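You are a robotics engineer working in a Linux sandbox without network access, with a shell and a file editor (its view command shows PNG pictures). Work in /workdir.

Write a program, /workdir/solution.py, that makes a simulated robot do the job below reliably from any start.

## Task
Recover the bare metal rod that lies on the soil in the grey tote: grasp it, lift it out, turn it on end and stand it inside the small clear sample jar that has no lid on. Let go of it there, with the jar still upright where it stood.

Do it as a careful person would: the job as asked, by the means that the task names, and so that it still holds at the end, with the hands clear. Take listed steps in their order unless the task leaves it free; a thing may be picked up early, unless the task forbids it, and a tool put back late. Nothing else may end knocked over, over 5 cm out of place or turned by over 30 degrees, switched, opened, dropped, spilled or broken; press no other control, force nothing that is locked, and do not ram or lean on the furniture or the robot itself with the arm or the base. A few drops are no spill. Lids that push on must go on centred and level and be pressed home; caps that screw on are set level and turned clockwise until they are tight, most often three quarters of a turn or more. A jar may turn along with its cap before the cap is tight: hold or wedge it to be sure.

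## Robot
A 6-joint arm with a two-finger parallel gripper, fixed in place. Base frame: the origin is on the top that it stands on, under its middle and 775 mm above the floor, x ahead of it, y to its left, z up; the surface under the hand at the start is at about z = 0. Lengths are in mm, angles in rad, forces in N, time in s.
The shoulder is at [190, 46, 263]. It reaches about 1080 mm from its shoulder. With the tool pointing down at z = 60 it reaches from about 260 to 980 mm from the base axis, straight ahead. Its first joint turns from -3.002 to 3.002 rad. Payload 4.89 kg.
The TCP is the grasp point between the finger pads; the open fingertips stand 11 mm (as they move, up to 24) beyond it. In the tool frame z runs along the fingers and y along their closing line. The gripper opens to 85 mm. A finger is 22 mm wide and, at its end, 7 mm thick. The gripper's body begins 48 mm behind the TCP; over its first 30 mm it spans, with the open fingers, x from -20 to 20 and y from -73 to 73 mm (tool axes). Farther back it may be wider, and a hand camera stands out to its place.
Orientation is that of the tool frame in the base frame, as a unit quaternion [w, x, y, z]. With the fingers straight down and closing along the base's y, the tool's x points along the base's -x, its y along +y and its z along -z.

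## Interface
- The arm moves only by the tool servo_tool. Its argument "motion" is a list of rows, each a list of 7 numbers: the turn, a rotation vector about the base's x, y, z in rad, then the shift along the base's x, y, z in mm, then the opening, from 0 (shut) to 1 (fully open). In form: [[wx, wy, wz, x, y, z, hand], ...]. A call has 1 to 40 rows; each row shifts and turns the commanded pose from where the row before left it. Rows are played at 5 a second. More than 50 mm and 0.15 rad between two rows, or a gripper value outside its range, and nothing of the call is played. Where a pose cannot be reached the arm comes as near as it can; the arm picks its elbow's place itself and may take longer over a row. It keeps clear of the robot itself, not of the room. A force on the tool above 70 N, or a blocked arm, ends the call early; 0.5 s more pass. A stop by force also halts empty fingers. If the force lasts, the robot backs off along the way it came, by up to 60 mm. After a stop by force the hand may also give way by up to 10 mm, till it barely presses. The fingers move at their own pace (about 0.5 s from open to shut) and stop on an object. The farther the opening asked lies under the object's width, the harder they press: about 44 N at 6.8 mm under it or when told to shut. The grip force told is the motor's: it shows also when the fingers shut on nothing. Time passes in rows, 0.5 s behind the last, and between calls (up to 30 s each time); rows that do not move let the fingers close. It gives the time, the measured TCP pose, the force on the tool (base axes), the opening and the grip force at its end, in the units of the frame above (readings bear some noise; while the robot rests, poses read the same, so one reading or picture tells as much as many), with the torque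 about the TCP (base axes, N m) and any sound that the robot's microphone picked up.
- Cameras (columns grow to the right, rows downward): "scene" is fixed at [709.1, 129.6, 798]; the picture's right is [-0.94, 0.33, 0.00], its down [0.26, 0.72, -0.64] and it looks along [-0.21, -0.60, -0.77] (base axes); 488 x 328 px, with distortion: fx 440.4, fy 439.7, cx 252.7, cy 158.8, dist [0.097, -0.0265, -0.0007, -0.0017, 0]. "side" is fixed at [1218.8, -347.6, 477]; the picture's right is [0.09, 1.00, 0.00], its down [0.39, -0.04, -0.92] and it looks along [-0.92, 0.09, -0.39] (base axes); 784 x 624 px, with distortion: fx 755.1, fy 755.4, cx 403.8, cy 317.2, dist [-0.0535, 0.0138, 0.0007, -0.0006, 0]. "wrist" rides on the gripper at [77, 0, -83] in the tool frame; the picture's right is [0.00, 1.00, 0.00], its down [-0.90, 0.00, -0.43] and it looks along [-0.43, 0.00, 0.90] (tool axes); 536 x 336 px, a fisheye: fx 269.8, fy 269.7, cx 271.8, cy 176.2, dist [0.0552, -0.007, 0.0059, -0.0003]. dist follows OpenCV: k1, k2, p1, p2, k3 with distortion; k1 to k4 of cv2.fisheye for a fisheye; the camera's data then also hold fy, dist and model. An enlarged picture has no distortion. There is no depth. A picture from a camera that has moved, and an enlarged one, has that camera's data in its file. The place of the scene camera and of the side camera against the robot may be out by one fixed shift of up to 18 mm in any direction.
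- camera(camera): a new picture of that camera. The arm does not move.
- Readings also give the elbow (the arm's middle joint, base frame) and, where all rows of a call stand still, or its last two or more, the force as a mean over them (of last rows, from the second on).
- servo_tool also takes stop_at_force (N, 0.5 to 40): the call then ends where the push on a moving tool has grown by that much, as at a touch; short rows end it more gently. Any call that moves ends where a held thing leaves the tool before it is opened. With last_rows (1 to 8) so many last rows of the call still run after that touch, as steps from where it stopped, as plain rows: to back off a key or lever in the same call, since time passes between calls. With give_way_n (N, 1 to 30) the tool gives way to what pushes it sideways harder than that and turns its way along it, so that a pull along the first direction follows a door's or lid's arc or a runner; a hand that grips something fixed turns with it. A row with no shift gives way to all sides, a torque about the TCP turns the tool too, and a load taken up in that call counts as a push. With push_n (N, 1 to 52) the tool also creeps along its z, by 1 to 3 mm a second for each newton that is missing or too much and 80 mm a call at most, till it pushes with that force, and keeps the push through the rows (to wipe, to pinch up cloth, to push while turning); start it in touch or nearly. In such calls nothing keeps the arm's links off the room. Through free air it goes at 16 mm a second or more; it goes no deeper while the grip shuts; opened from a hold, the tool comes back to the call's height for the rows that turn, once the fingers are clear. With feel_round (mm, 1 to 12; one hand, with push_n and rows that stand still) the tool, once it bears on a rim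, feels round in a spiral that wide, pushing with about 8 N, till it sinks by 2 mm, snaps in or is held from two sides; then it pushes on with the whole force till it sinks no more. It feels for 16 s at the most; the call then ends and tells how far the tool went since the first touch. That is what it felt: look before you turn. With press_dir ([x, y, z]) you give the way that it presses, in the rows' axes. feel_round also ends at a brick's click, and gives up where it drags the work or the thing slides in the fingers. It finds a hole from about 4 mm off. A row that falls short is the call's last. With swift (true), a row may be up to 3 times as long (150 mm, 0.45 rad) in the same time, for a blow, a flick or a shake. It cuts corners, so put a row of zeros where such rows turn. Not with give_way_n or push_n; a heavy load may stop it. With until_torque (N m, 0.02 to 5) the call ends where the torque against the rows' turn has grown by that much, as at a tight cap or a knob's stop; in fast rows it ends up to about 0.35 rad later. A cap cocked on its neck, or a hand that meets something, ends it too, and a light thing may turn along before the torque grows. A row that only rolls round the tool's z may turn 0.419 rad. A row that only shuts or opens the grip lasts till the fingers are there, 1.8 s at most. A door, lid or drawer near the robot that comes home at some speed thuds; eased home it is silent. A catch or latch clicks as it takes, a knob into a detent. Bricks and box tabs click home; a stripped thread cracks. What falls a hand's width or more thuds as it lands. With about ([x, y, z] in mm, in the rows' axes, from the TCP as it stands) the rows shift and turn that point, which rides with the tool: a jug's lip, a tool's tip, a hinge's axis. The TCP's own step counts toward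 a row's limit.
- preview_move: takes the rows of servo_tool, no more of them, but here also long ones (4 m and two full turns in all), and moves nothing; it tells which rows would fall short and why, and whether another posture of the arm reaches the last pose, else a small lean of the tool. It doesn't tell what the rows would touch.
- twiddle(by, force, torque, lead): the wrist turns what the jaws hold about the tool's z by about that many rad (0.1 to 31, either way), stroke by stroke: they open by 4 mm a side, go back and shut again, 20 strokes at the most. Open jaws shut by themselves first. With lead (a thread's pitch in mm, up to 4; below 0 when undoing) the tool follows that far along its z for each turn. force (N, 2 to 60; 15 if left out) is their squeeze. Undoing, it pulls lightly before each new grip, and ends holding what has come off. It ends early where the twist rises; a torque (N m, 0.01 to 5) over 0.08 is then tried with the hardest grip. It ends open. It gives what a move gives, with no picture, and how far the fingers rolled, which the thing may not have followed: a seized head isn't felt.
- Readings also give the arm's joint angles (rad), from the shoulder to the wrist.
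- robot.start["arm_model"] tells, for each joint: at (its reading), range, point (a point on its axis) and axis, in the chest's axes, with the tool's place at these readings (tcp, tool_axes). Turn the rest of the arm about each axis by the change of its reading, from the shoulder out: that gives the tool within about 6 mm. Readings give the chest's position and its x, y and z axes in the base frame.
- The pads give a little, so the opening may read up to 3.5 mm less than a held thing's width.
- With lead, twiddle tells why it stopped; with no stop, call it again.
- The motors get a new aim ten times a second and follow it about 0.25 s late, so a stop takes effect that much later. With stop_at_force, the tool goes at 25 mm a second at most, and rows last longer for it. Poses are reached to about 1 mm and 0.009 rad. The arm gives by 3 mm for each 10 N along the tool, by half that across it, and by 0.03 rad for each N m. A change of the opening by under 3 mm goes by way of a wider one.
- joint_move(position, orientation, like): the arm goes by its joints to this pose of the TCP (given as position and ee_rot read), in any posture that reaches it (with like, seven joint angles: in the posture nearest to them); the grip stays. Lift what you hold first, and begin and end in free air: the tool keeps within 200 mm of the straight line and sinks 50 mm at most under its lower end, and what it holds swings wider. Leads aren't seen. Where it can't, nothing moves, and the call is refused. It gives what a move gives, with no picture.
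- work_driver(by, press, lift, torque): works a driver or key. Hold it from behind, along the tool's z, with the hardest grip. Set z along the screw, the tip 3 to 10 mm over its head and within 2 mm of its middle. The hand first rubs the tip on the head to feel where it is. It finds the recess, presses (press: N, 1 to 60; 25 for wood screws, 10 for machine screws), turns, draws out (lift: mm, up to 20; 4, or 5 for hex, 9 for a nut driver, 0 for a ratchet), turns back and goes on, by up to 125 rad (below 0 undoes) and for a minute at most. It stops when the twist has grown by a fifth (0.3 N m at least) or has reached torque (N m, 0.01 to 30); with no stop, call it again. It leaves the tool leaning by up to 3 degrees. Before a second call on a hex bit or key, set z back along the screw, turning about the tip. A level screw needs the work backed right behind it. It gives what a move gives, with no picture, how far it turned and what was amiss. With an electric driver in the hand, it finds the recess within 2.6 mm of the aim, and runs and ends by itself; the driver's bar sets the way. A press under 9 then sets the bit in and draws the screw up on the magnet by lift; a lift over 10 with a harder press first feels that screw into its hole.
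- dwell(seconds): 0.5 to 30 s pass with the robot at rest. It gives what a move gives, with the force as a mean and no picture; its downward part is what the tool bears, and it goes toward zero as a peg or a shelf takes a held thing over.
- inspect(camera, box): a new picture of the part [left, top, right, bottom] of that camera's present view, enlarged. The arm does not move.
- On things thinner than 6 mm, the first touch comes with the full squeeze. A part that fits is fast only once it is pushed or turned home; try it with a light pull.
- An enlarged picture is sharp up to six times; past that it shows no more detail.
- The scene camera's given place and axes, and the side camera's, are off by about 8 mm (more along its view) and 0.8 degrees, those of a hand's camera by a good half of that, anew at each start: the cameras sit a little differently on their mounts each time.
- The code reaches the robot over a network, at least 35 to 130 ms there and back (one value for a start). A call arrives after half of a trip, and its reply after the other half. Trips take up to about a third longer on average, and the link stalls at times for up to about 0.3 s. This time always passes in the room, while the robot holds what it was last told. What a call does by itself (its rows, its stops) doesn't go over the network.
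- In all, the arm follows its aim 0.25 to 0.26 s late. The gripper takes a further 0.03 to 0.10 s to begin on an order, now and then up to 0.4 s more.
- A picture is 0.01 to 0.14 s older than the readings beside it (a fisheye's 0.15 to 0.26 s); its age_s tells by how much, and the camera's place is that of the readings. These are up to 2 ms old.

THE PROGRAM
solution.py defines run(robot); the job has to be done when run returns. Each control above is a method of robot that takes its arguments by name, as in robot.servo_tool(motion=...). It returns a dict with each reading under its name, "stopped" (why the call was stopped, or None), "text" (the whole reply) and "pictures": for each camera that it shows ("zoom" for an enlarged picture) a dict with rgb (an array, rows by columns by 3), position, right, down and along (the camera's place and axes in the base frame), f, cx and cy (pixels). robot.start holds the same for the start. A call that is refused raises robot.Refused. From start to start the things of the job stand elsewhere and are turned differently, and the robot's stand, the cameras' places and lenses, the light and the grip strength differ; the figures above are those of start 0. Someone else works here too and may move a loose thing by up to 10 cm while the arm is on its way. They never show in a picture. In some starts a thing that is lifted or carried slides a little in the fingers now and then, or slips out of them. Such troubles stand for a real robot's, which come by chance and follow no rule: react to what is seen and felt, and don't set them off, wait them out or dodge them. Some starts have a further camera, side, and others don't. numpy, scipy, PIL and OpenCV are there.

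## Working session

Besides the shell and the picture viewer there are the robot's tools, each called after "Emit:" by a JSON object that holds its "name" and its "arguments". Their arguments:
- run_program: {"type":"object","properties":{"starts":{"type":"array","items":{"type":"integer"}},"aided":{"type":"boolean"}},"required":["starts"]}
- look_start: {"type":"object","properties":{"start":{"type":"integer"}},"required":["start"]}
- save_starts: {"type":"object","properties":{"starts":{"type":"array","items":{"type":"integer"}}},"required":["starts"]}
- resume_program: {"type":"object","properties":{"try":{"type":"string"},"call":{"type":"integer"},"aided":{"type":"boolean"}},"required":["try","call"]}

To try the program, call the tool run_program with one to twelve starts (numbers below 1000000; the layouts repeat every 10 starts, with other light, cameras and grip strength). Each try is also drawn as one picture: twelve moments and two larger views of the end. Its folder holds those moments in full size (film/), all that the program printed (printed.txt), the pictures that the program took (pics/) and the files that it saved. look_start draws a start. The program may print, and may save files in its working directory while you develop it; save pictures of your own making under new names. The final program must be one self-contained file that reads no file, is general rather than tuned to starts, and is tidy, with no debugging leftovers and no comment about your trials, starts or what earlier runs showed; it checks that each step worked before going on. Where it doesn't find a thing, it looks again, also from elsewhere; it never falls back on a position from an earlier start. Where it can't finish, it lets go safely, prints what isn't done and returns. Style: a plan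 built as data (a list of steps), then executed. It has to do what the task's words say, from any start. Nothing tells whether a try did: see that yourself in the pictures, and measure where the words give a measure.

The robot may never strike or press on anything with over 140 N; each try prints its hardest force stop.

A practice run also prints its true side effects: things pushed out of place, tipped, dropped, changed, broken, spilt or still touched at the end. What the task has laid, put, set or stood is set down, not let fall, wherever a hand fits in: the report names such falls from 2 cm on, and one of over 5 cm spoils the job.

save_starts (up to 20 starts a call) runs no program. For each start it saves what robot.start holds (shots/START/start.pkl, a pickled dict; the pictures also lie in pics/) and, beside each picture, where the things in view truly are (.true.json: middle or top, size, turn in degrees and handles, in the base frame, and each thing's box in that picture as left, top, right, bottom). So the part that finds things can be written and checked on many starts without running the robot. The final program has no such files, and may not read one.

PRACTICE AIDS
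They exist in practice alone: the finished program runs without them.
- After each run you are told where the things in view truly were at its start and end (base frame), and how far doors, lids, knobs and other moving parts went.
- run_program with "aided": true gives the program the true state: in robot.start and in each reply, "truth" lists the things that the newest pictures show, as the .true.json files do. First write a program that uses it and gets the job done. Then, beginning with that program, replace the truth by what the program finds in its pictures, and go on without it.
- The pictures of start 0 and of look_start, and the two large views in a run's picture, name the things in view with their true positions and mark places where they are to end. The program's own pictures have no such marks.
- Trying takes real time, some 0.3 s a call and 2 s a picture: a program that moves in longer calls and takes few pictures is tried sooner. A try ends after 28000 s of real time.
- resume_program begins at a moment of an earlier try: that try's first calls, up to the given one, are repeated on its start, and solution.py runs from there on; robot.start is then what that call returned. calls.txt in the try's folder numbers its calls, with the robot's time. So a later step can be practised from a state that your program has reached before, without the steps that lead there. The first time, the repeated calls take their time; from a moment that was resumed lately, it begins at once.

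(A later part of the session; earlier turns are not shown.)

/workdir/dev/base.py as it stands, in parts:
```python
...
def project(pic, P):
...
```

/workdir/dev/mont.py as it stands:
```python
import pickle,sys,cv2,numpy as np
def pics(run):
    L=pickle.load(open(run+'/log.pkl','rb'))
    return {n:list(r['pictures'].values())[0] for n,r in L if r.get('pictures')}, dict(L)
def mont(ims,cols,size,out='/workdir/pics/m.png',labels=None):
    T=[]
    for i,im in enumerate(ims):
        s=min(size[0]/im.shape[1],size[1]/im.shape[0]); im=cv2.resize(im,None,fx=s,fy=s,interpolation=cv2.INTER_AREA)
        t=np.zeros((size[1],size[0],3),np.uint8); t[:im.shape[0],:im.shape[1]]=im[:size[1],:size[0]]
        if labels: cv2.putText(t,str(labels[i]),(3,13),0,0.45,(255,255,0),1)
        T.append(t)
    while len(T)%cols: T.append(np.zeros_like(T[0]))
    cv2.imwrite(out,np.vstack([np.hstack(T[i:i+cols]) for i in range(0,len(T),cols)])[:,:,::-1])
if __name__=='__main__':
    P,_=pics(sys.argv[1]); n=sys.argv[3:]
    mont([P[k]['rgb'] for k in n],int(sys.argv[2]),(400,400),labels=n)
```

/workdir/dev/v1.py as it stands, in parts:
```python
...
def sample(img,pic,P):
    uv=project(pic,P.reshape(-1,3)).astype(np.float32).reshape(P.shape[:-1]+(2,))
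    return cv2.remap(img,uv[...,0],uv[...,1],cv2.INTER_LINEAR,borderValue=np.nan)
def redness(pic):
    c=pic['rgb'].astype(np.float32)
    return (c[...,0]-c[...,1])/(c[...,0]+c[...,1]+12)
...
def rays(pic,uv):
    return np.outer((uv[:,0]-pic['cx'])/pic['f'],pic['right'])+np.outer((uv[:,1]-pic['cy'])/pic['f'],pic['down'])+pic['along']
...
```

Emit:
{"name": "run_program", "arguments": {"starts": [0,1,3,4,6,7,8,9], "aided": true}}

```text
start 0: the program ran to its end; ended at 60 s after 55 calls; force stops 0; side effects: none; picture: runs/004_start0/film.png
truly, at the start (base frame, mm): thick metal rod middle [725.0, -205.0, 82.0], turned 17.0 degrees; sample jar middle [574.0, -431.0, 47.0], turned -169.0 degrees
truly, at the end (base frame, mm): thick metal rod middle [572.0, -429.0, 68.0], turned -64.0 degrees; sample jar middle [574.0, -431.0, 47.0], turned -169.0 degrees
truly, parts that move: high spot switch turns from -18 (shut) to 18 (open) degrees: 18 at the start, 18 to 18 on the way, 18 at the end
0.56] [0.03, 0.03, -0.03]
rod2 [([725.0, -205.0, 82.0], 17.0, 88), ([574.0, -431.0, 47.0], -169.0, 0)] inhand [-11.7  -1.4  82.8] [ 0.71 -0.    0.7 ] None
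   go err [-0.4 -0.2 -0.7] 0.0026 t 27.7 w 36.5 0.0 [-0.04, 0.0, -0.08] [-0.03, -0.01, 0.0]
   go err [ 0.9  0.3 -0. ] 0.0026 t 28.9 w 36.5 0.0 None [0.0, -0.01, 0.01]
touch [([725.0, -205.0, 82.0], 17.0, 88), ([574.0, -431.0, 47.0], -169.0, 0)] inhand [26.   0.8 49.4] [ 0.71 -0.    0.71] None
grip 17.8 43.8 [0.7, 0.0, -0.2]
   go err [-0.6  0.9  0.4] 0.0081 t 35.1 w 17.8 43.9 [-0.36, -0.33, -0.99] [0.03, 0.02, -0.01]
lift [([726.0, -203.0, 112.0], 14.0, 88), ([574.0, -431.0, 47.0], -169.0, 0)] inhand [25.6 -1.2 49.1] [0.71 0.05 0.7 ] None
   go err [2.5 1.  0.2] 0.0102 t 37.5 w 17.8 44.1 [0.02, -0.08, -0.42] [0.07, 0.01, -0.02]
lift2 [([728.0, -203.0, 243.0], 13.0, 88), ([574.0, -431.0, 47.0], -169.0, 0)] inhand [26.5 -0.8 49.3] [0.7  0.06 0.71] None
   go err [-1.5 -0.9  0.3] 0.0073 t 41.5 w 17.8 44.3 [-0.41, 0.41, -0.54] [0.01, 0.0, 0.02]
up [([707.0, -136.0, 204.0], 79.0, 179), ([574.0, -431.0, 47.0], -169.0, 0)] inhand [25.9 -1.2 49.6] [ 0.71 -0.01  0.71] None
   go err [ 1.  -0.1 -0.1] 0.0061 t 46.9 w 17.4 43.3 [-0.38, -0.2, -0.93] [0.0, 0.02, 0.0]
hover0 [([527.0, -396.0, 208.0], -65.0, 179), ([574.0, -431.0, 47.0], -169.0, 0)] inhand [25.8 -0.7 49.6] [ 0.72 -0.02  0.7 ] None
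   go err [ 0.2  0.1 -0.2] 0.0062 t 48.6 w 17.4 44.0 [0.92, -0.15, -0.7] [0.01, 0.02, 0.02]
hover [([574.0, -432.0, 173.0], -65.0, 179), ([574.0, -431.0, 47.0], -169.0, 0)] inhand [25.7 -0.7 49.5] [ 0.72 -0.01  0.7 ] None
   go err [-0.5 -1.   0. ] 0.0056 t 50.0 w 17.4 44.2 [0.28, -0.18, -0.74] [0.0, 0.03, -0.01]
STOP stopped in row 22: the force on the tool changed by as much as was asked; the commanded pose now lies on the row's line, as far along as the tool got
   go err [-0.2  0.2 14.2] 0.003 t 55.0 w 17.4 43.5 None [-0.02, -0.07, 0.03]
in [([575.0, -431.0, 69.0], -64.0, 177), ([574.0, -431.0, 47.0], -169.0, 0)] inhand [27.4 -0.2 52.1] [ 0.72 -0.04  0.69] None
   go err [-0.9 -1.2  0.3] 0.0 t 59.2 w 42.8 0.1 [-0.16, 0.15, -0.38] [0.03, 0.02, -0.02]
end [([572.0, -429.0, 68.0], -64.0, 180), ([574.0, -431.0, 47.0], -169.0, 0)] inhand [ 30.9   1.1 120.6] [0.71 0.   0.71] None
would fall short: row 1 (row 1: joint 3 at its end (1 is at the shoulder); short by 173.0 mm and 0.0 rad; no clear posture reaches the last pose from here)
{'stopped': None, 'text': 'every row is in reach', 'every row is in reach': '', 'pictures': {}}

start 1: the program ran to its end; ended at 64 s after 55 calls; force stops 0; side effects: none; picture: runs/004_start1/film.png
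truly, at the start (base frame, mm): thick metal rod middle [690.0, -169.0, 82.0], turned 17.0 degrees; sample jar middle [485.0, -633.0, 47.0], turned 31.0 degrees; soil probe middle [325.0, 43.0, 10.0], turned 45.0 degrees; high spot switch middle [319.0, 148.0, 65.0], turned to 18.0 degrees (shut -18.0, open 18.0); hand rake middle [529.0, 169.0, 21.0], turned 45.0 degrees; light bar switch middle [276.0, 191.0, 65.0], turned to 18.0 degrees (shut -18.0, open 18.0)
truly, at the end (base frame, mm): thick metal rod middle [487.0, -632.0, 68.0], turned -81.0 degrees; sample jar middle [485.0, -633.0, 47.0], turned 31.0 degrees
truly, parts that move: high spot switch turns from -18 (shut) to 18 (open) degrees: 18 at the start, 18 to 18 on the way, 18 at the end; light bar switch turns from -18 (shut) to 18 (open) degrees: 18 at the start, 18 to 18 on the way, 18 at the end
 [0.29, -0.44, 0.13] [0.0, 0.01, 0.0]
rod2 [([690.0, -169.0, 82.0], 17.0, 88), ([485.0, -633.0, 47.0], 31.0, 0)] inhand [-10.2   0.7  82.7] [0.71 0.   0.71] None
   go err [-0.3 -0.7 -0. ] 0.0021 t 30.4 w 35.5 0.1 [-0.13, 0.53, -0.44] [-0.02, -0.03, 0.01]
   go err [-0.4  0.2 -0.1] 0.0021 t 31.8 w 35.5 0.1 None [0.03, -0.02, 0.03]
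touch [([690.0, -169.0, 82.0], 17.0, 88), ([485.0, -633.0, 47.0], 31.0, 0)] inhand [26.3 -0.4 49.5] [ 0.71 -0.    0.71] None
grip 18.2 43.9 [1.3, 0.4, 0.2]
   go err [-0.7  0.1  0.6] 0.0022 t 38.7 w 18.2 44.1 [-0.16, 0.27, -1.03] [0.09, 0.01, 0.0]
lift [([690.0, -169.0, 112.0], 14.0, 88), ([485.0, -633.0, 47.0], 31.0, 0)] inhand [26.4 -0.4 50.2] [0.71 0.05 0.71] None
   go err [-0.9  0.5 -0.2] 0.0022 t 41.1 w 18.2 44.0 [-0.35, 0.0, -0.51] [0.06, 0.04, 0.03]
lift2 [([690.0, -169.0, 242.0], 14.0, 88), ([485.0, -633.0, 47.0], 31.0, 0)] inhand [27.1 -1.1 50.6] [0.71 0.05 0.71] None
   go err [ 1.2 -1.2  0.8] 0.0061 t 45.2 w 18.2 43.5 [0.06, 0.32, -0.95] [0.0, -0.01, 0.01]
up [([670.0, -101.0, 203.0], 77.0, 179), ([485.0, -633.0, 47.0], 31.0, 0)] inhand [26.6 -1.  50.6] [ 0.71 -0.02  0.7 ] None
   go err [-0.7  1.4  0.6] 0.0108 t 51.2 w 18.2 43.8 [-0.17, -0.32, -0.95] [0.0, 0.04, 0.0]
hover0 [([448.0, -584.0, 208.0], -82.0, 180), ([485.0, -633.0, 47.0], 31.0, 0)] inhand [26.6 -0.3 49.7] [ 0.71 -0.    0.7 ] None
   go err [-0.5  1.2 -0.3] 0.0034 t 53.0 w 17.7 43.5 [0.59, -0.07, -0.93] [0.02, -0.01, -0.01]
hover [([485.0, -632.0, 170.0], -81.0, 178), ([485.0, -633.0, 47.0], 31.0, 0)] inhand [27.7  0.4 51.5] [ 0.72 -0.03  0.69] None
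   go err [ 0.9 -0.4 -0.2] 0.0034 t 54.4 w 17.7 43.7 [0.06, 0.25, -0.95] [0.03, 0.02, 0.02]
STOP stopped in row 22: the force on the tool changed by as much as was asked; the commanded pose now lies on the row's line, as far along as the tool got
   go err [ 0.3 -0.6 13.6] 0.0066 t 59.5 w 17.7 43.8 None [-0.06, -0.05, 0.02]
in [([488.0, -633.0, 69.0], -81.0, 178), ([485.0, -633.0, 47.0], 31.0, 0)] inhand [27.7 -0.  50.7] [ 0.72 -0.04  0.7 ] None
   go err [-0.4 -0.1 -1.5] 0.0 t 63.7 w 42.6 0.1 [-0.15, -0.11, 0.38] [-0.01, -0.02, -0.01]
end [([487.0, -632.0, 68.0], -81.0, 180), ([485.0, -633.0, 47.0], 31.0, 0)] inhand [ 27.8   0.2 119.8] [ 0.7  -0.01  0.71] None
would fall short: row 1 (row 1: joint 3 at its end (1 is at the shoulder); short by 203.0 mm and 0.0 rad; no clear posture reaches the last pose from here)
{'stopped': None, 'text': 'every row is in reach', 'every row is in reach': '', 'pictures': {}}

start 3: the program ran to its end; ended at 60 s after 55 calls; force stops 0; side effects: none; picture: runs/004_start3/film.png
truly, at the start (base frame, mm): thick metal rod middle [654.0, -134.0, 82.0], turned 17.0 degrees; sample jar middle [659.0, -621.0, 47.0], turned 28.0 degrees
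truly, at the end (base frame, mm): thick metal rod middle [660.0, -621.0, 68.0], turned -73.0 degrees; sample jar middle [659.0, -621.0, 47.0], turned 28.0 degrees; soil tamper middle [856.0, -587.0, 68.0], turned -45.0 degrees; sleeved rod middle [1032.0, -523.0, 80.0], turned 5.0 degrees
truly, parts that move: high spot switch turns from -18 (shut) to 18 (open) degrees: 18 at the start, 18 to 18 on the way, 18 at the end
35.9 0.1 [0.31, 0.02, 0.04] [0.0, -0.02, 0.0]
rod2 [([654.0, -134.0, 82.0], 17.0, 88), ([659.0, -621.0, 47.0], 28.0, 0)] inhand [-11.1  -0.9  83.5] [0.71 0.01 0.71] None
   go err [-0.6 -1.9 -0.2] 0.0064 t 28.4 w 35.9 0.0 [0.06, 0.06, -0.25] [-0.03, -0.01, 0.01]
   go err [1.3 0.7 0.8] 0.0061 t 29.6 w 35.9 0.1 None [0.04, -0.02, -0.03]
touch [([654.0, -134.0, 82.0], 17.0, 88), ([659.0, -621.0, 47.0], 28.0, 0)] inhand [25.8  1.1 50. ] [ 0.71 -0.    0.7 ] None
grip 18.0 43.3 [0.4, 0.4, -0.4]
   go err [-1.1  1.2  1. ] 0.0087 t 35.7 w 18.0 44.0 [0.06, -0.18, -0.77] [0.08, 0.03, 0.05]
lift [([656.0, -133.0, 113.0], 14.0, 88), ([659.0, -621.0, 47.0], 28.0, 0)] inhand [26.8 -1.4 50.8] [0.71 0.05 0.7 ] None
   go err [ 1.3 -0.8 -1.1] 0.0021 t 38.1 w 18.0 43.7 [-0.07, 0.13, -0.79] [0.04, 0.04, -0.01]
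lift2 [([657.0, -133.0, 242.0], 14.0, 87), ([659.0, -621.0, 47.0], 28.0, 0)] inhand [25.8 -1.2 50.3] [0.72 0.05 0.7 ] None
   go err [-0.2  0.8  0.8] 0.0088 t 42.0 w 18.0 44.4 [0.11, 0.1, -0.54] [0.01, 0.01, 0.02]
up [([636.0, -64.0, 203.0], 78.0, 179), ([659.0, -621.0, 47.0], 28.0, 0)] inhand [26.7 -1.1 51.1] [ 0.71 -0.01  0.71] None
   go err [-3.9 -0.  -1.8] 0.008 t 47.6 w 18.0 43.9 [0.17, -0.62, -0.94] [0.01, 0.02, -0.01]
hover0 [([612.0, -581.0, 205.0], -73.0, 179), ([659.0, -621.0, 47.0], 28.0, 0)] inhand [26.3 -0.3 50.9] [ 0.72 -0.02  0.7 ] None
   go err [ 0.5  0.6 -2.1] 0.0071 t 49.3 w 18.0 43.5 [0.56, -0.29, -0.97] [-0.03, -0.02, 0.04]
hover [([660.0, -621.0, 170.0], -72.0, 179), ([659.0, -621.0, 47.0], 28.0, 0)] inhand [25.9 -0.2 50.7] [ 0.71 -0.02  0.7 ] None
   go err [1.  0.2 0.8] 0.006 t 50.7 w 18.0 43.7 [0.02, -0.13, -0.78] [0.02, 0.01, -0.02]
STOP stopped in row 22: the force on the tool changed by as much as was asked; the commanded pose now lies on the row's line, as far along as the tool got
   go err [ 0.2 -1.  13.3] 0.0073 t 55.7 w 17.7 43.2 None [-0.02, -0.05, 0.01]
in [([661.0, -621.0, 69.0], -73.0, 179), ([659.0, -621.0, 47.0], 28.0, 0)] inhand [26.3  0.  50.4] [ 0.71 -0.02  0.71] None
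   go err [ 1.3 -1.4  0.5] 0.0 t 60.1 w 42.7 0.0 [0.19, 0.3, 0.06] [-0.02, 0.0, 0.01]
end [([660.0, -621.0, 68.0], -73.0, 180), ([659.0, -621.0, 47.0], 28.0, 0)] inhand [ 29.3  -0.4 119.6] [ 0.7  -0.    0.71] None
would fall short: row 1 (row 1: joint 3 at its end (1 is at the shoulder); short by 355.0 mm and 0.0 rad; no clear posture reaches the last pose from here)
{'stopped': None, 'text': 'every row is in reach', 'every row is in reach': '', 'pictures': {}}

start 4: the program ran to its end; ended at 64 s after 55 calls; force stops 0; side effects: none; picture: runs/004_start4/film.png
truly, at the start (base frame, mm): thick metal rod middle [690.0, -169.0, 82.0], turned 17.0 degrees; sample jar middle [468.0, -600.0, 47.0], turned -72.0 degrees; hand rake middle [529.0, 169.0, 21.0], turned 45.0 degrees; soil probe middle [325.0, 43.0, 10.0], turned 45.0 degrees; high spot switch middle [319.0, 148.0, 65.0], turned to 18.0 degrees (shut -18.0, open 18.0); light bar switch middle [276.0, 191.0, 65.0], turned to 18.0 degrees (shut -18.0, open 18.0)
truly, at the end (base frame, mm): thick metal rod middle [468.0, -599.0, 68.0], turned -82.0 degrees; sample jar middle [468.0, -600.0, 47.0], turned -72.0 degrees
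truly, parts that move: high spot switch turns from -18 (shut) to 18 (open) degrees: 18 at the start, 18 to 18 on the way, 18 at the end; light bar switch turns from -18 (shut) to 18 (open) degrees: 18 at the start, 18 to 18 on the way, 18 at the end
.18, 0.1, 0.09] [-0.03, 0.0, -0.01]
rod2 [([690.0, -169.0, 82.0], 17.0, 88), ([468.0, -600.0, 47.0], -72.0, 0)] inhand [-10.2   1.9  83.6] [0.71 0.   0.71] None
   go err [-0.5 -0.6 -1.8] 0.0032 t 30.6 w 35.4 0.1 [-0.04, 0.02, -0.03] [0.01, -0.03, 0.01]
   go err [ 0.3 -0.5  0.2] 0.0032 t 31.8 w 35.4 0.0 None [0.01, -0.01, 0.06]
touch [([690.0, -169.0, 82.0], 17.0, 88), ([468.0, -600.0, 47.0], -72.0, 0)] inhand [25.4 -0.  49.1] [ 0.71 -0.    0.71] None
grip 18.0 21.3 [-0.5, -0.1, 0.3]
   go err [-0.5  0.   0.8] 0.0022 t 37.9 w 18.0 21.0 [-0.06, 0.16, -0.69] [0.04, 0.01, -0.01]
lift [([692.0, -168.0, 113.0], 14.0, 88), ([468.0, -600.0, 47.0], -72.0, 0)] inhand [26.  -1.6 49.1] [0.71 0.05 0.71] None
   go err [-0.5 -1.2  0.7] 0.0022 t 40.5 w 18.0 21.1 [-0.15, -0.42, -0.63] [0.06, 0.03, 0.02]
lift2 [([691.0, -170.0, 243.0], 14.0, 88), ([468.0, -600.0, 47.0], -72.0, 0)] inhand [25.9 -0.9 50.1] [0.71 0.05 0.71] None
   go err [0.4 0.8 0.2] 0.0076 t 44.5 w 18.0 20.9 [-0.23, 0.38, -0.63] [0.02, 0.0, -0.04]
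up [([671.0, -101.0, 205.0], 77.0, 179), ([468.0, -600.0, 47.0], -72.0, 0)] inhand [26.1 -0.9 49.6] [ 0.72 -0.01  0.7 ] None
   go err [ 1.2 -0.7 -0.1] 0.0031 t 50.6 w 18.0 20.9 [-0.24, -0.2, -0.94] [0.01, 0.0, -0.01]
hover0 [([432.0, -554.0, 208.0], -82.0, 179), ([468.0, -600.0, 47.0], -72.0, 0)] inhand [25.8 -0.8 49.4] [ 0.71 -0.02  0.7 ] None
   go err [-0.8  1.1 -0.5] 0.0064 t 52.4 w 18.0 20.3 [0.51, -0.37, -0.99] [-0.01, 0.0, -0.02]
hover [([466.0, -600.0, 172.0], -82.0, 179), ([468.0, -600.0, 47.0], -72.0, 0)] inhand [26.2 -1.4 49.8] [ 0.71 -0.01  0.7 ] None
   go err [-0.9 -0.5  0.4] 0.0081 t 53.9 w 18.0 20.9 [0.0, 0.22, -1.18] [0.04, 0.04, -0.02]
STOP stopped in row 23: the force on the tool changed by as much as was asked; the commanded pose now lies on the row's line, as far along as the tool got
   go err [ 0.  -0.1 11.1] 0.0079 t 59.1 w 18.0 21.0 None [-0.02, -0.02, 0.01]
in [([469.0, -600.0, 69.0], -82.0, 179), ([468.0, -600.0, 47.0], -72.0, 0)] inhand [26.2 -0.6 49.4] [ 0.72 -0.01  0.7 ] None
   go err [-0.3 -0.3 -0.5] 0.0 t 63.3 w 42.0 0.1 [0.11, 0.1, 0.0] [-0.01, 0.0, 0.02]
end [([468.0, -599.0, 68.0], -82.0, 180), ([468.0, -600.0, 47.0], -72.0, 0)] inhand [ 27.1  -0.4 118.8] [0.71 0.   0.71] None
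would fall short: row 1 (row 1: joint 3 at its end (1 is at the shoulder); short by 163.0 mm and 0.0 rad; no clear posture reaches the last pose from here)
{'stopped': None, 'text': 'every row is in reach', 'every row is in reach': '', 'pictures': {}}

start 6: the program ran to its end; ended at 60 s after 55 calls; force stops 0; side effects: none; picture: runs/004_start6/film.png
truly, at the start (base frame, mm): thick metal rod middle [725.0, -205.0, 82.0], turned 17.0 degrees; sample jar middle [520.0, -434.0, 47.0], turned 120.0 degrees; hand rake middle [564.0, 133.0, 21.0], turned 45.0 degrees; dusting brush middle [513.0, 251.0, 8.0], turned 45.0 degrees; bench spray bottle trigger middle [503.0, 525.0, 180.0], turned to -0.0 degrees (shut 0.0, open 20.0); high spot switch middle [354.0, 112.0, 65.0], turned to 18.0 degrees (shut -18.0, open 18.0); bench spray bottle middle [495.0, 495.0, 112.0], turned -105.0 degrees; light bar switch middle [311.0, 155.0, 65.0], turned to 18.0 degrees (shut -18.0, open 18.0)
truly, at the end (base frame, mm): thick metal rod middle [520.0, -434.0, 68.0], turned -71.0 degrees; sample jar middle [520.0, -434.0, 47.0], turned 120.0 degrees
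truly, parts that move: bench spray bottle trigger turns from 0 (shut) to 20 (open) degrees: -0 at the start, -0 to -0 on the way, -0 at the end; high spot switch turns from -18 (shut) to 18 (open) degrees: 18 at the start, 18 to 18 on the way, 18 at the end; light bar switch turns from -18 (shut) to 18 (open) degrees: 18 at the start, 18 to 18 on the way, 18 at the end
3, 0.02] [-0.01, 0.01, 0.0]
rod2 [([725.0, -205.0, 82.0], 17.0, 88), ([520.0, -434.0, 47.0], 120.0, 0)] inhand [-10.9   1.   82.7] [ 0.71 -0.    0.71] None
   go err [ 0.5 -0.4 -0.2] 0.0105 t 29.4 w 36.1 0.1 [-0.02, 0.27, -0.43] [-0.01, 0.03, -0.02]
   go err [-0.3  0.5  0.5] 0.0092 t 30.6 w 36.1 0.0 None [-0.01, -0.02, 0.0]
touch [([725.0, -205.0, 82.0], 17.0, 88), ([520.0, -434.0, 47.0], 120.0, 0)] inhand [26.1  0.3 50.1] [0.71 0.01 0.71] None
grip 18.0 28.7 [1.1, 0.1, -0.4]
   go err [-0.4 -0.3 -0.5] 0.0046 t 35.9 w 18.0 28.6 [-0.11, 0.18, -0.86] [0.02, 0.04, 0.0]
lift [([725.0, -205.0, 111.0], 15.0, 88), ([520.0, -434.0, 47.0], 120.0, 0)] inhand [25.8 -0.7 50.2] [0.71 0.04 0.71] None
   go err [ 0.8  0.2 -0.3] 0.0111 t 38.2 w 18.0 29.0 [-0.14, -0.03, -0.78] [0.05, 0.01, 0.02]
lift2 [([725.0, -205.0, 241.0], 14.0, 88), ([520.0, -434.0, 47.0], 120.0, 0)] inhand [25.9 -0.5 50. ] [0.71 0.04 0.71] None
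   go err [-0.9  0.5  1. ] 0.0093 t 42.2 w 18.0 29.3 [0.0, 0.23, -0.75] [0.0, 0.0, 0.03]
up [([704.0, -136.0, 203.0], 76.0, 179), ([520.0, -434.0, 47.0], 120.0, 0)] inhand [26.  -0.6 50.5] [ 0.71 -0.01  0.7 ] None
   go err [ 1.1 -1.2 -0.2] 0.0075 t 47.7 w 18.0 28.6 [-0.07, -0.06, -1.06] [0.01, 0.01, 0.02]
hover0 [([475.0, -397.0, 207.0], -70.0, 179), ([520.0, -434.0, 47.0], 120.0, 0)] inhand [26.6 -0.5 49.9] [ 0.71 -0.02  0.7 ] None
   go err [-0.5  0.5  0.1] 0.0036 t 49.4 w 18.0 28.2 [0.12, -0.26, -0.9] [0.02, -0.01, -0.02]
hover [([519.0, -434.0, 172.0], -71.0, 179), ([520.0, -434.0, 47.0], 120.0, 0)] inhand [26.8 -0.6 50.1] [ 0.71 -0.01  0.7 ] None
   go err [ 0.2 -0.6  0.2] 0.0036 t 50.8 w 18.0 29.0 [-0.26, -0.21, -1.13] [0.05, 0.01, 0.02]
STOP stopped in row 23: the force on the tool changed by as much as was asked; the commanded pose now lies on the row's line, as far along as the tool got
   go err [-0.4  0.2 11.2] 0.0036 t 55.9 w 18.0 28.6 None [-0.01, 0.0, -0.01]
in [([521.0, -434.0, 69.0], -71.0, 179), ([520.0, -434.0, 47.0], 120.0, 0)] inhand [26.4 -0.5 49.7] [ 0.71 -0.01  0.7 ] None
   go err [ 0.1  0.3 -0.8] 0.0091 t 59.9 w 43.5 0.0 [-0.43, 0.3, 0.41] [-0.02, 0.01, 0.04]
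end [([520.0, -434.0, 68.0], -71.0, 180), ([520.0, -434.0, 47.0], 120.0, 0)] inhand [ 26.9  -2.2 119.4] [ 0.71 -0.    0.71] None
would fall short: row 1 (row 1: joint 3 at its end (1 is at the shoulder); short by 126.0 mm and 0.0 rad; no clear posture reaches the last pose from here)
{'stopped': None, 'text': 'every row is in reach', 'every row is in reach': '', 'pictures': {}}

start 7: the program ran to its end; ended at 62 s after 55 calls; force stops 0; side effects: none; picture: runs/004_start7/film.png
truly, at the start (base frame, mm): thick metal rod middle [725.0, -205.0, 82.0], turned 17.0 degrees; sample jar middle [596.0, -640.0, 47.0], turned 41.0 degrees; high spot switch middle [354.0, 112.0, 65.0], turned to 18.0 degrees (shut -18.0, open 18.0); soil probe middle [361.0, 7.0, 10.0], turned 45.0 degrees; light bar switch middle [311.0, 156.0, 65.0], turned to 18.0 degrees (shut -18.0, open 18.0); hand rake middle [564.0, 133.0, 21.0], turned 45.0 degrees; low spot switch middle [268.0, 199.0, 65.0], turned to 18.0 degrees (shut -18.0, open 18.0)
truly, at the end (base frame, mm): thick metal rod middle [598.0, -638.0, 68.0], turned -74.0 degrees; sample jar middle [596.0, -640.0, 47.0], turned 41.0 degrees; soil tamper middle [927.0, -657.0, 68.0], turned -45.0 degrees
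truly, parts that move: high spot switch turns from -18 (shut) to 18 (open) degrees: 18 at the start, 18 to 18 on the way, 18 at the end; light bar switch turns from -18 (shut) to 18 (open) degrees: 18 at the start, 18 to 18 on the way, 18 at the end; low spot switch turns from -18 (shut) to 18 (open) degrees: 18 at the start, 18 to 18 on the way, 18 at the end
 28.6 w 35.5 0.1 [0.32, -0.15, 0.09] [0.0, -0.04, -0.01]
rod2 [([725.0, -205.0, 82.0], 17.0, 88), ([596.0, -640.0, 47.0], 41.0, 0)] inhand [-10.5   0.8  83.1] [ 0.71 -0.    0.7 ] None
   go err [-0.1  1.8  1.2] 0.0077 t 30.0 w 35.5 0.0 [0.31, -0.15, -0.29] [0.0, -0.01, 0.0]
   go err [-0.3 -1.2 -1.3] 0.0031 t 31.4 w 35.5 0.1 None [0.02, 0.0, 0.02]
touch [([725.0, -205.0, 82.0], 17.0, 88), ([596.0, -640.0, 47.0], 41.0, 0)] inhand [26.3 -0.5 47.7] [0.71 0.   0.71] None
grip 18.1 40.9 [1.3, 0.8, 0.2]
   go err [-0.5  0.8 -0.5] 0.009 t 37.5 w 18.1 40.6 [0.17, 0.12, -0.97] [0.05, 0.03, 0.04]
lift [([724.0, -204.0, 112.0], 12.0, 87), ([596.0, -640.0, 47.0], 41.0, 0)] inhand [26.8 -0.5 47.1] [0.72 0.08 0.69] None
   go err [ 0.3 -1.8  0.1] 0.006 t 39.9 w 18.1 40.8 [0.05, -0.15, -0.68] [0.03, 0.02, 0.01]
lift2 [([725.0, -206.0, 243.0], 12.0, 87), ([596.0, -640.0, 47.0], 41.0, 0)] inhand [27.2 -0.6 47. ] [0.71 0.09 0.7 ] None
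   go err [0.1 0.9 0.8] 0.0053 t 43.9 w 17.7 41.2 [-0.36, 0.07, -0.94] [0.01, 0.03, 0.0]
up [([704.0, -138.0, 202.0], 79.0, 179), ([596.0, -640.0, 47.0], 41.0, 0)] inhand [25.8 -0.  50.2] [ 0.71 -0.01  0.7 ] None
   go err [-0.1  0.3 -1.5] 0.0132 t 49.6 w 17.7 40.7 [-0.2, -0.3, -0.65] [0.02, 0.05, 0.01]
hover0 [([556.0, -596.0, 203.0], -74.0, 178), ([596.0, -640.0, 47.0], 41.0, 0)] inhand [27.9 -0.  52.4] [ 0.72 -0.04  0.7 ] None
   go err [-1.4  0.2 -0.7] 0.0059 t 51.4 w 17.7 40.1 [0.3, -0.21, -0.79] [-0.01, 0.02, -0.01]
hover [([595.0, -640.0, 169.0], -74.0, 178), ([596.0, -640.0, 47.0], 41.0, 0)] inhand [27.9  0.4 52. ] [ 0.72 -0.03  0.7 ] None
   go err [ 0.1 -0.5  0.7] 0.0092 t 52.8 w 17.7 40.9 [0.05, -0.04, -1.14] [0.0, 0.0, 0.0]
STOP stopped in row 22: the force on the tool changed by as much as was asked; the commanded pose now lies on the row's line, as far along as the tool got
   go err [ 1.7 -0.4 14.3] 0.0041 t 57.8 w 17.7 40.5 None [-0.04, 0.02, 0.01]
in [([600.0, -640.0, 69.0], -74.0, 178), ([596.0, -640.0, 47.0], 41.0, 0)] inhand [28.3  0.1 51.8] [ 0.72 -0.04  0.69] None
   go err [0.4 0.  1.6] 0.0 t 61.9 w 42.8 0.2 [-0.38, 0.27, 0.42] [-0.02, 0.01, 0.01]
end [([598.0, -638.0, 68.0], -74.0, 180), ([596.0, -640.0, 47.0], 41.0, 0)] inhand [ 32.2  -0.3 121.5] [ 0.71 -0.    0.71] None
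would fall short: row 1 (row 1: joint 3 at its end (1 is at the shoulder); short by 310.0 mm and 0.0 rad; no clear posture reaches the last pose from here)
{'stopped': None, 'text': 'every row is in reach', 'every row is in reach': '', 'pictures': {}}

start 8: the program ran to its end; ended at 59 s after 55 calls; force stops 0; side effects: none; picture: runs/004_start8/film.png
truly, at the start (base frame, mm): thick metal rod middle [690.0, -170.0, 82.0], turned 17.0 degrees; sample jar middle [559.0, -434.0, 47.0], turned -17.0 degrees
truly, at the end (base frame, mm): thick metal rod middle [561.0, -433.0, 68.0], turned -70.0 degrees; sample jar middle [559.0, -434.0, 47.0], turned -17.0 degrees
truly, parts that move: high spot switch turns from -18 (shut) to 18 (open) degrees: 18 at the start, 18 to 18 on the way, 18 at the end
 0.2] [-0.01, 0.0, 0.02]
rod2 [([690.0, -170.0, 82.0], 17.0, 88), ([559.0, -434.0, 47.0], -17.0, 0)] inhand [-10.5   0.4  83. ] [ 0.71 -0.    0.71] None
   go err [-0.2 -0.  -0.3] 0.0014 t 27.6 w 36.1 0.0 [-0.02, -0.26, -0.63] [0.01, -0.04, 0.02]
   go err [ 0.8 -0.4 -0.2] 0.0014 t 28.8 w 36.1 0.1 None [-0.01, -0.01, -0.02]
touch [([690.0, -170.0, 82.0], 17.0, 88), ([559.0, -434.0, 47.0], -17.0, 0)] inhand [25.8  0.6 48.8] [ 0.71 -0.    0.71] None
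grip 18.0 37.0 [0.6, -0.9, -0.1]
   go err [-0.8 -0.1  0. ] 0.0082 t 35.3 w 18.0 36.0 [0.06, 0.1, -0.94] [0.06, 0.01, -0.02]
lift [([690.0, -169.0, 111.0], 15.0, 88), ([559.0, -434.0, 47.0], -17.0, 0)] inhand [25.  -0.4 48.7] [0.71 0.04 0.7 ] None
   go err [ 0.2  0.5 -0.2] 0.0077 t 37.6 w 18.0 36.5 [0.11, -0.28, -0.69] [0.06, 0.0, 0.04]
lift2 [([690.0, -169.0, 241.0], 14.0, 88), ([559.0, -434.0, 47.0], -17.0, 0)] inhand [25.1 -0.4 49. ] [0.71 0.04 0.71] None
   go err [ 0.4 -0.6  1.2] 0.0087 t 41.4 w 18.0 36.8 [-0.18, 0.28, -0.55] [-0.02, 0.04, -0.01]
up [([671.0, -103.0, 204.0], 75.0, 179), ([559.0, -434.0, 47.0], -17.0, 0)] inhand [25.9 -0.5 49.3] [ 0.71 -0.01  0.7 ] None
   go err [-0.4 -0.5 -0.6] 0.0119 t 46.9 w 18.0 36.4 [-0.01, -0.29, -1.03] [0.01, -0.02, 0.01]
hover0 [([511.0, -398.0, 208.0], -70.0, 180), ([559.0, -434.0, 47.0], -17.0, 0)] inhand [25.8 -1.  48.8] [ 0.71 -0.01  0.7 ] None
   go err [-1.5  0.4  0.1] 0.0046 t 48.6 w 18.0 36.8 [-0.08, -0.47, -0.93] [-0.03, 0.02, 0.02]
hover [([557.0, -434.0, 174.0], -70.0, 179), ([559.0, -434.0, 47.0], -17.0, 0)] inhand [25.5 -0.4 48.6] [ 0.71 -0.01  0.7 ] None
   go err [1.1 0.  0.4] 0.0046 t 49.9 w 18.0 36.7 [0.28, -0.03, -0.65] [-0.03, 0.0, -0.03]
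STOP stopped in row 23: the force on the tool changed by as much as was asked; the commanded pose now lies on the row's line, as far along as the tool got
   go err [1.  0.1 9.6] 0.004 t 55.0 w 18.0 37.4 None [0.0, -0.02, 0.0]
in [([562.0, -433.0, 69.0], -70.0, 179), ([559.0, -434.0, 47.0], -17.0, 0)] inhand [25.9 -0.2 48.2] [ 0.71 -0.01  0.7 ] None
   go err [-0.3  0.9 -0.3] 0.0049 t 59.2 w 42.9 0.2 [-0.04, 0.1, 0.25] [0.0, -0.01, -0.02]
end [([561.0, -433.0, 68.0], -70.0, 180), ([559.0, -434.0, 47.0], -17.0, 0)] inhand [ 26.7  -1.6 118.7] [ 0.71 -0.    0.71] None
would fall short: row 1 (row 1: joint 3 at its end (1 is at the shoulder); short by 163.0 mm and 0.0 rad; no clear posture reaches the last pose from here)
{'stopped': None, 'text': 'every row is in reach', 'every row is in reach': '', 'pictures': {}}

start 9: the program ran to its end; ended at 58 s after 55 calls; force stops 0; side effects: jar tipped; jar was pushed out of place; picture: runs/004_start9/film.png
truly, at the start (base frame, mm): thick metal rod middle [725.0, -205.0, 82.0], turned 17.0 degrees; sample jar middle [816.0, -685.0, 47.0], turned -64.0 degrees
truly, at the end (base frame, mm): thick metal rod middle [715.0, -634.0, 16.0], turned -125.0 degrees; sample jar middle [743.0, -650.0, 31.0], turned -129.0 degrees; soil tamper middle [927.0, -657.0, 68.0], turned -45.0 degrees; sleeved rod middle [1103.0, -594.0, 80.0], turned 5.0 degrees; sleeved rod middle [1103.0, -509.0, 80.0], turned 155.0 degrees; sleeved rod middle [1146.0, -551.0, 80.0], turned -155.0 degrees
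truly, parts that move: high spot switch turns from -18 (shut) to 18 (open) degrees: 18 at the start, 18 to 18 on the way, 18 at the end
] [0.04, 0.02, 0.02]
rod2 [([725.0, -205.0, 82.0], 17.0, 88), ([816.0, -685.0, 47.0], -64.0, 0)] inhand [-10.1  -0.7  83. ] [ 0.71 -0.    0.71] None
   go err [-0.2  0.6  0.4] 0.0016 t 29.9 w 36.0 0.0 [0.43, 0.2, -0.21] [0.01, 0.01, 0.05]
   go err [ 0.2 -0.   0.2] 0.0016 t 31.3 w 36.0 0.0 None [-0.02, -0.01, 0.0]
touch [([725.0, -205.0, 82.0], 17.0, 88), ([816.0, -685.0, 47.0], -64.0, 0)] inhand [25.9  0.1 49.4] [ 0.71 -0.    0.71] None
grip 18.0 42.1 [1.1, 0.9, -0.2]
   go err [-0.2 -0.2  0.1] 0.007 t 37.2 w 18.0 41.5 [0.32, 0.08, -0.65] [0.05, 0.01, 0.01]
lift [([725.0, -205.0, 110.0], 18.0, 90), ([816.0, -685.0, 47.0], -64.0, 0)] inhand [24.  -0.  50.8] [ 0.68 -0.02  0.74] None
   go err [0.9 0.2 0.8] 0.0032 t 39.5 w 18.0 41.8 [-0.34, 0.02, -0.74] [0.04, 0.01, 0.01]
lift2 [([726.0, -205.0, 241.0], 18.0, 91), ([816.0, -685.0, 47.0], -64.0, 0)] inhand [24.7  0.1 50.7] [ 0.67 -0.02  0.74] None
   go err [ 0.3 -0.5 -0.1] 0.0035 t 43.5 w 18.0 41.9 [-0.18, 0.25, -0.79] [-0.02, 0.01, 0.01]
up [([705.0, -136.0, 204.0], 76.0, 177), ([816.0, -685.0, 47.0], -64.0, 0)] inhand [24.5  0.1 51.2] [ 0.72 -0.04  0.69] None
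   go err [-0.8 -0.2  0.6] 0.0035 t 49.1 w 18.0 41.9 [-0.37, -0.55, -0.81] [0.01, 0.01, -0.01]
hover0 [([771.0, -648.0, 209.0], -71.0, 178), ([816.0, -685.0, 47.0], -64.0, 0)] inhand [24.1  0.  50.7] [ 0.72 -0.03  0.7 ] None
   go err [-0.6  1.  -1.2] 0.0035 t 50.9 w 18.0 42.2 [0.26, -0.25, -1.53] [0.02, 0.02, -0.03]
hover [([817.0, -685.0, 172.0], -71.0, 178), ([816.0, -685.0, 47.0], -64.0, 0)] inhand [24.5  0.2 50.6] [ 0.72 -0.03  0.7 ] None
   go err [ 0.7 -0.3  0.5] 0.0078 t 52.3 w 18.0 41.9 [0.04, -0.06, -0.67] [0.02, 0.02, -0.01]
STOP stopped in row 5: the force on the tool changed by as much as was asked; the commanded pose now lies on the row's line, as far along as the tool got
   go err [ 0.2  0.  99.3] 0.0117 t 53.9 w 18.0 41.9 None [0.0, -0.04, -0.01]
in [([819.0, -686.0, 157.0], -71.0, 177), ([816.0, -685.0, 47.0], -64.0, 0)] inhand [24.4 -0.7 50.7] [ 0.73 -0.04  0.68] None
   go err [-0.7 -0.5  0.6] 0.0 t 58.0 w 42.7 0.0 [0.17, -0.06, 0.04] [-0.01, 0.02, -0.02]
end [([715.0, -634.0, 16.0], -125.0, 84), ([743.0, -650.0, 31.0], -129.0, 99)] inhand [203.8 -27.5 141. ] [ 0.63 -0.09 -0.78] None
would fall short: row 1 (row 1: joint 3 at its end (1 is at the shoulder); short by 558.0 mm and 0.0 rad; no clear posture reaches the last pose from here)
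{'stopped': None, 'text': 'every row is in reach', 'every row is in reach': '', 'pictures': {}}
```

```bash
cd /workdir; python3 dev/mont.py runs/004_start9 4 hover0z hoverz inz jar3z; python3 - <<'E'
import pickle
L=dict(pickle.load(open('/workdir/runs/004_start9/log.pkl','rb')))
print(L['in']['text'])
print(L['in']['truth'][:2])
E
ls runs/004_start9/film; tail -12 runs/004_start9/calls.txt
```

```text
taken
[{'name': 'thick metal rod', 'centre': [819.0, -686.0, 157.0], 'size': [25.0, 25.0, 129.0], 'yaw': -71.0, 'tilt': 177, 'foot_top_z': [92.0, 222.0]}, {'name': 'sample jar', 'centre': [816.0, -685.0, 47.0], 'size': [60.0, 60.0, 93.0], 'yaw': -64.0, 'tilt': 0, 'foot_top_z': [0.0, 93.0]}]
00_0s.png
01_7s.png
02_13s.png
03_20s.png
04_26s.png
05_31s.png
06_31s.png
07_37s.png
08_44s.png
09_49s.png
10_56s.png
11_58s.png
44 50.9 s camera
45 51.0 s inspect
46 52.3 s servo_tool
47 53.9 s servo_tool
48 54.0 s camera
49 54.1 s inspect
50 55.7 s servo_tool
51 58.0 s servo_tool
52 58.1 s camera
53 58.2 s inspect
54 58.3 s preview_move
55 58.4 s preview_move
```

View /workdir/pics/m.png

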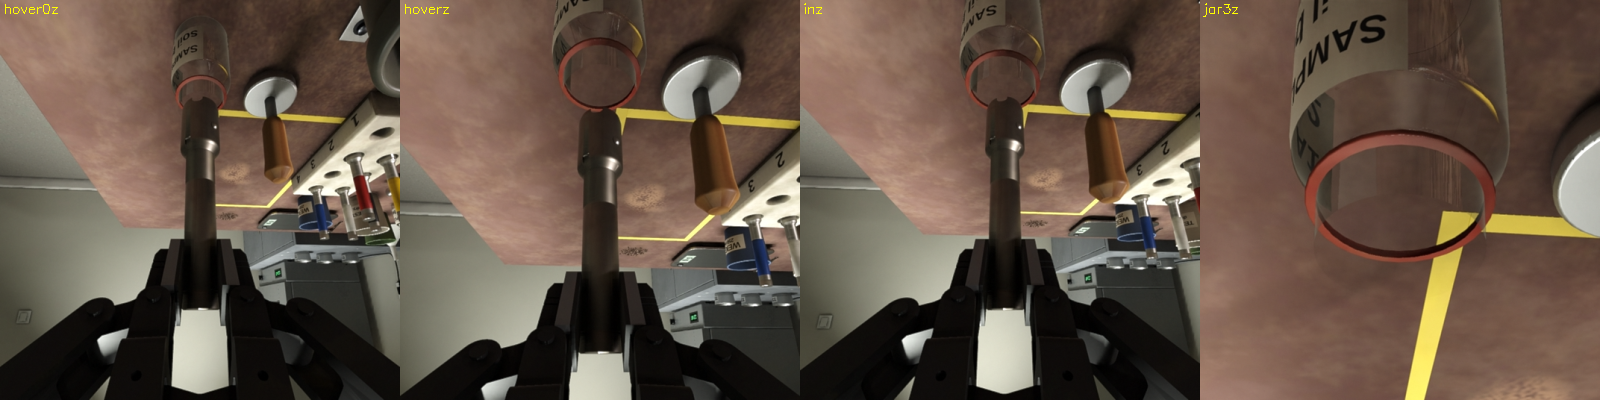

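```bash
cd /workdir
cat > dev/v2.py <<'E'
import sys; sys.path.insert(0,'/workdir/dev')
from v1 import *
import glob
def outer_points(pic,c,r,span):
    a=np.linspace(0,2*np.pi,72,endpoint=False); e=np.column_stack([np.cos(a),np.sin(a),0*a])
    d=np.arange(-span,span+.01,0.1)
    P=c+e[:,None,:]*(r+d)[None,:,None]
    v=sample(cv2.GaussianBlur(redness(pic),(0,0),0.8),pic,P)
    out=[]
    for i in range(72):
        p=v[i]
        if np.isnan(p).any(): continue
        k=np.argmax(p); bg=np.median(p[k:][-25:]); h=(p[k]+bg)/2
        if p[k]-bg<0.08: continue
        hi=k
        while hi<len(p)-1 and p[hi]>h: hi+=1
        if hi==len(p)-1: continue
        out.append(c+e[i]*(r+d[hi]-0.05))
    return project(pic,np.array(out))
def corr(pic,x):
    A=np.column_stack([pic['right'],pic['down'],pic['along']])
    return A
def ringres(o,D,c,r,h):
    e=[]
    for dz in (-h/2,h/2):
        Q=o+D*((c[2]+dz-o[2])/D[:,2])[:,None]
        e.append(np.hypot(Q[:,0]-c[0],Q[:,1]-c[1])-r)
    return np.minimum(*e)
def toolR(L,n):
    pass
def calib(run,free=True):
    P,L=pics(run); jar=[t for t in L['jar0']['truth'] if t['name']=='sample jar'][0]['centre']
    obs=[]
    for n in ['jar0z','jar1z','jar2z','jar3z']:
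        pic=P[n]; c=np.array([jar[0],jar[1],83.]); r=24.
        for span in (14,8,7):
            uv=outer_points(pic,c,r,span); D=rays(pic,uv); o=pic['position']
            s=least_squares(lambda x:ringres(o,D,[x[0],x[1],83],x[2],2),[c[0],c[1],r],loss='cauchy',f_scale=0.3)
            c[:2]=s.x[:2]; r=s.x[2]
        obs.append((pic,D))
    def res(x):
        out=[]
        for pic,D in obs:
            A=np.column_stack([pic['right'],pic['down'],pic['along']])
            o=pic['position']+A@x[4:7]; D2=D@(A@Rot.from_rotvec(x[7:10]).as_matrix()@A.T).T
            out.append(ringres(o,D2,x[:3],x[3] if free else RR,x[10] if free else HH)/0.3)
        return np.concatenate(out+[x[4:7]/5,x[7:10]/0.008])
    s=least_squares(res,[jar[0],jar[1],83,24.5,0,0,0,0,0,0,2],loss='soft_l1',x_scale=[1]*7+[.002]*3+[1])
    print(run[-6:],np.round(s.x[:2]-jar[:2],1),np.round(s.x[2:7],2),np.round(s.x[7:],4),'med',np.round(np.median(np.abs(s.fun))*0.3,3),[len(o[1]) for o in obs])
    return s.x
RR,HH=24.7,2
if __name__=='__main__':
    for run in sorted(glob.glob('runs/004_*')): calib(run)
E
python3 dev/v2.py
```

```text
start0 [ 0.2 -0.2] [77.88 25.49  1.92 -1.52 -1.1 ] [ 0.002   0.0052 -0.0019  0.6405] med 0.065 [72, 72, 72, 72]
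start1 [ 0.2 -0.3] [79.48 25.16 -5.93  5.53 -5.23] [ 0.0086  0.0039  0.0041 -0.    ] med 0.11 [72, 72, 72, 72]
start3 [-0.7  0.4] [81.64 24.58 -2.03  1.34 -0.25] [ 0.0011 -0.0013  0.0004 -0.    ] med 0.189 [72, 72, 72, 72]
start4 [-0.5  0.5] [82.23 24.32  0.7  -0.13 -0.72] [ 0.0021 -0.0002 -0.0002  0.    ] med 0.156 [72, 72, 72, 72]
start6 [-0.3 -0.2] [81.53 24.82 -1.59  1.88 -0.96] [ 0.0003 -0.0028  0.0013  0.    ] med 0.13 [72, 72, 72, 72]
start7 [-0.4 -0. ] [78.03 25.44  4.22 -5.08  3.2 ] [ 0.0013 -0.0099  0.0001  0.0457] med 0.081 [72, 72, 72, 72]
start8 [-0.6  0.4] [78.25 25.4  -1.42 -2.31  3.75] [-0.0027  0.0012  0.0008  0.692 ] med 0.062 [72, 72, 72, 72]
start9 [0.3 0.6] [78.2  25.39  1.14  2.02 -1.58] [ 0.0073 -0.0026  0.0034  0.6415] med 0.084 [72, 72, 72, 72]
```

```bash
cd /workdir; cat > dev/t.py <<'E'
from v2 import *
ims=[]
for run in ['runs/004_start3','runs/004_start4','runs/004_start8']:
    P,L=pics(run); jar=[t for t in L['jar0']['truth'] if t['name']=='sample jar'][0]['centre']
    for n in ['jar1z','jar3z']:
        pic=P[n]; c=np.array([jar[0],jar[1],83.]); r=24.
        for span in (14,8,7):
            uv=outer_points(pic,c,r,span); D=rays(pic,uv); o=pic['position']
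            s=least_squares(lambda x:ringres(o,D,[x[0],x[1],83],x[2],2),[c[0],c[1],r],loss='cauchy',f_scale=0.3)
            c[:2]=s.x[:2]; r=s.x[2]
        im=pic['rgb'].copy()
        red=cv2.cvtColor(np.clip(redness(pic)*500,0,255).astype(np.uint8),cv2.COLOR_GRAY2RGB)
        for u,v in uv: cv2.circle(im,(int(round(u)),int(round(v))),1,(0,255,0),-1)
        x0,y0=np.maximum(uv.min(0).astype(int)-15,0); x1,y1=uv.max(0).astype(int)+15
        ims+= [im[y0:y1,x0:x1],red[y0:y1,x0:x1]]
mont(ims,4,(400,340))
E
cd dev && ln -sf ../runs runs && python3 t.py
```

```text
(no output)
```

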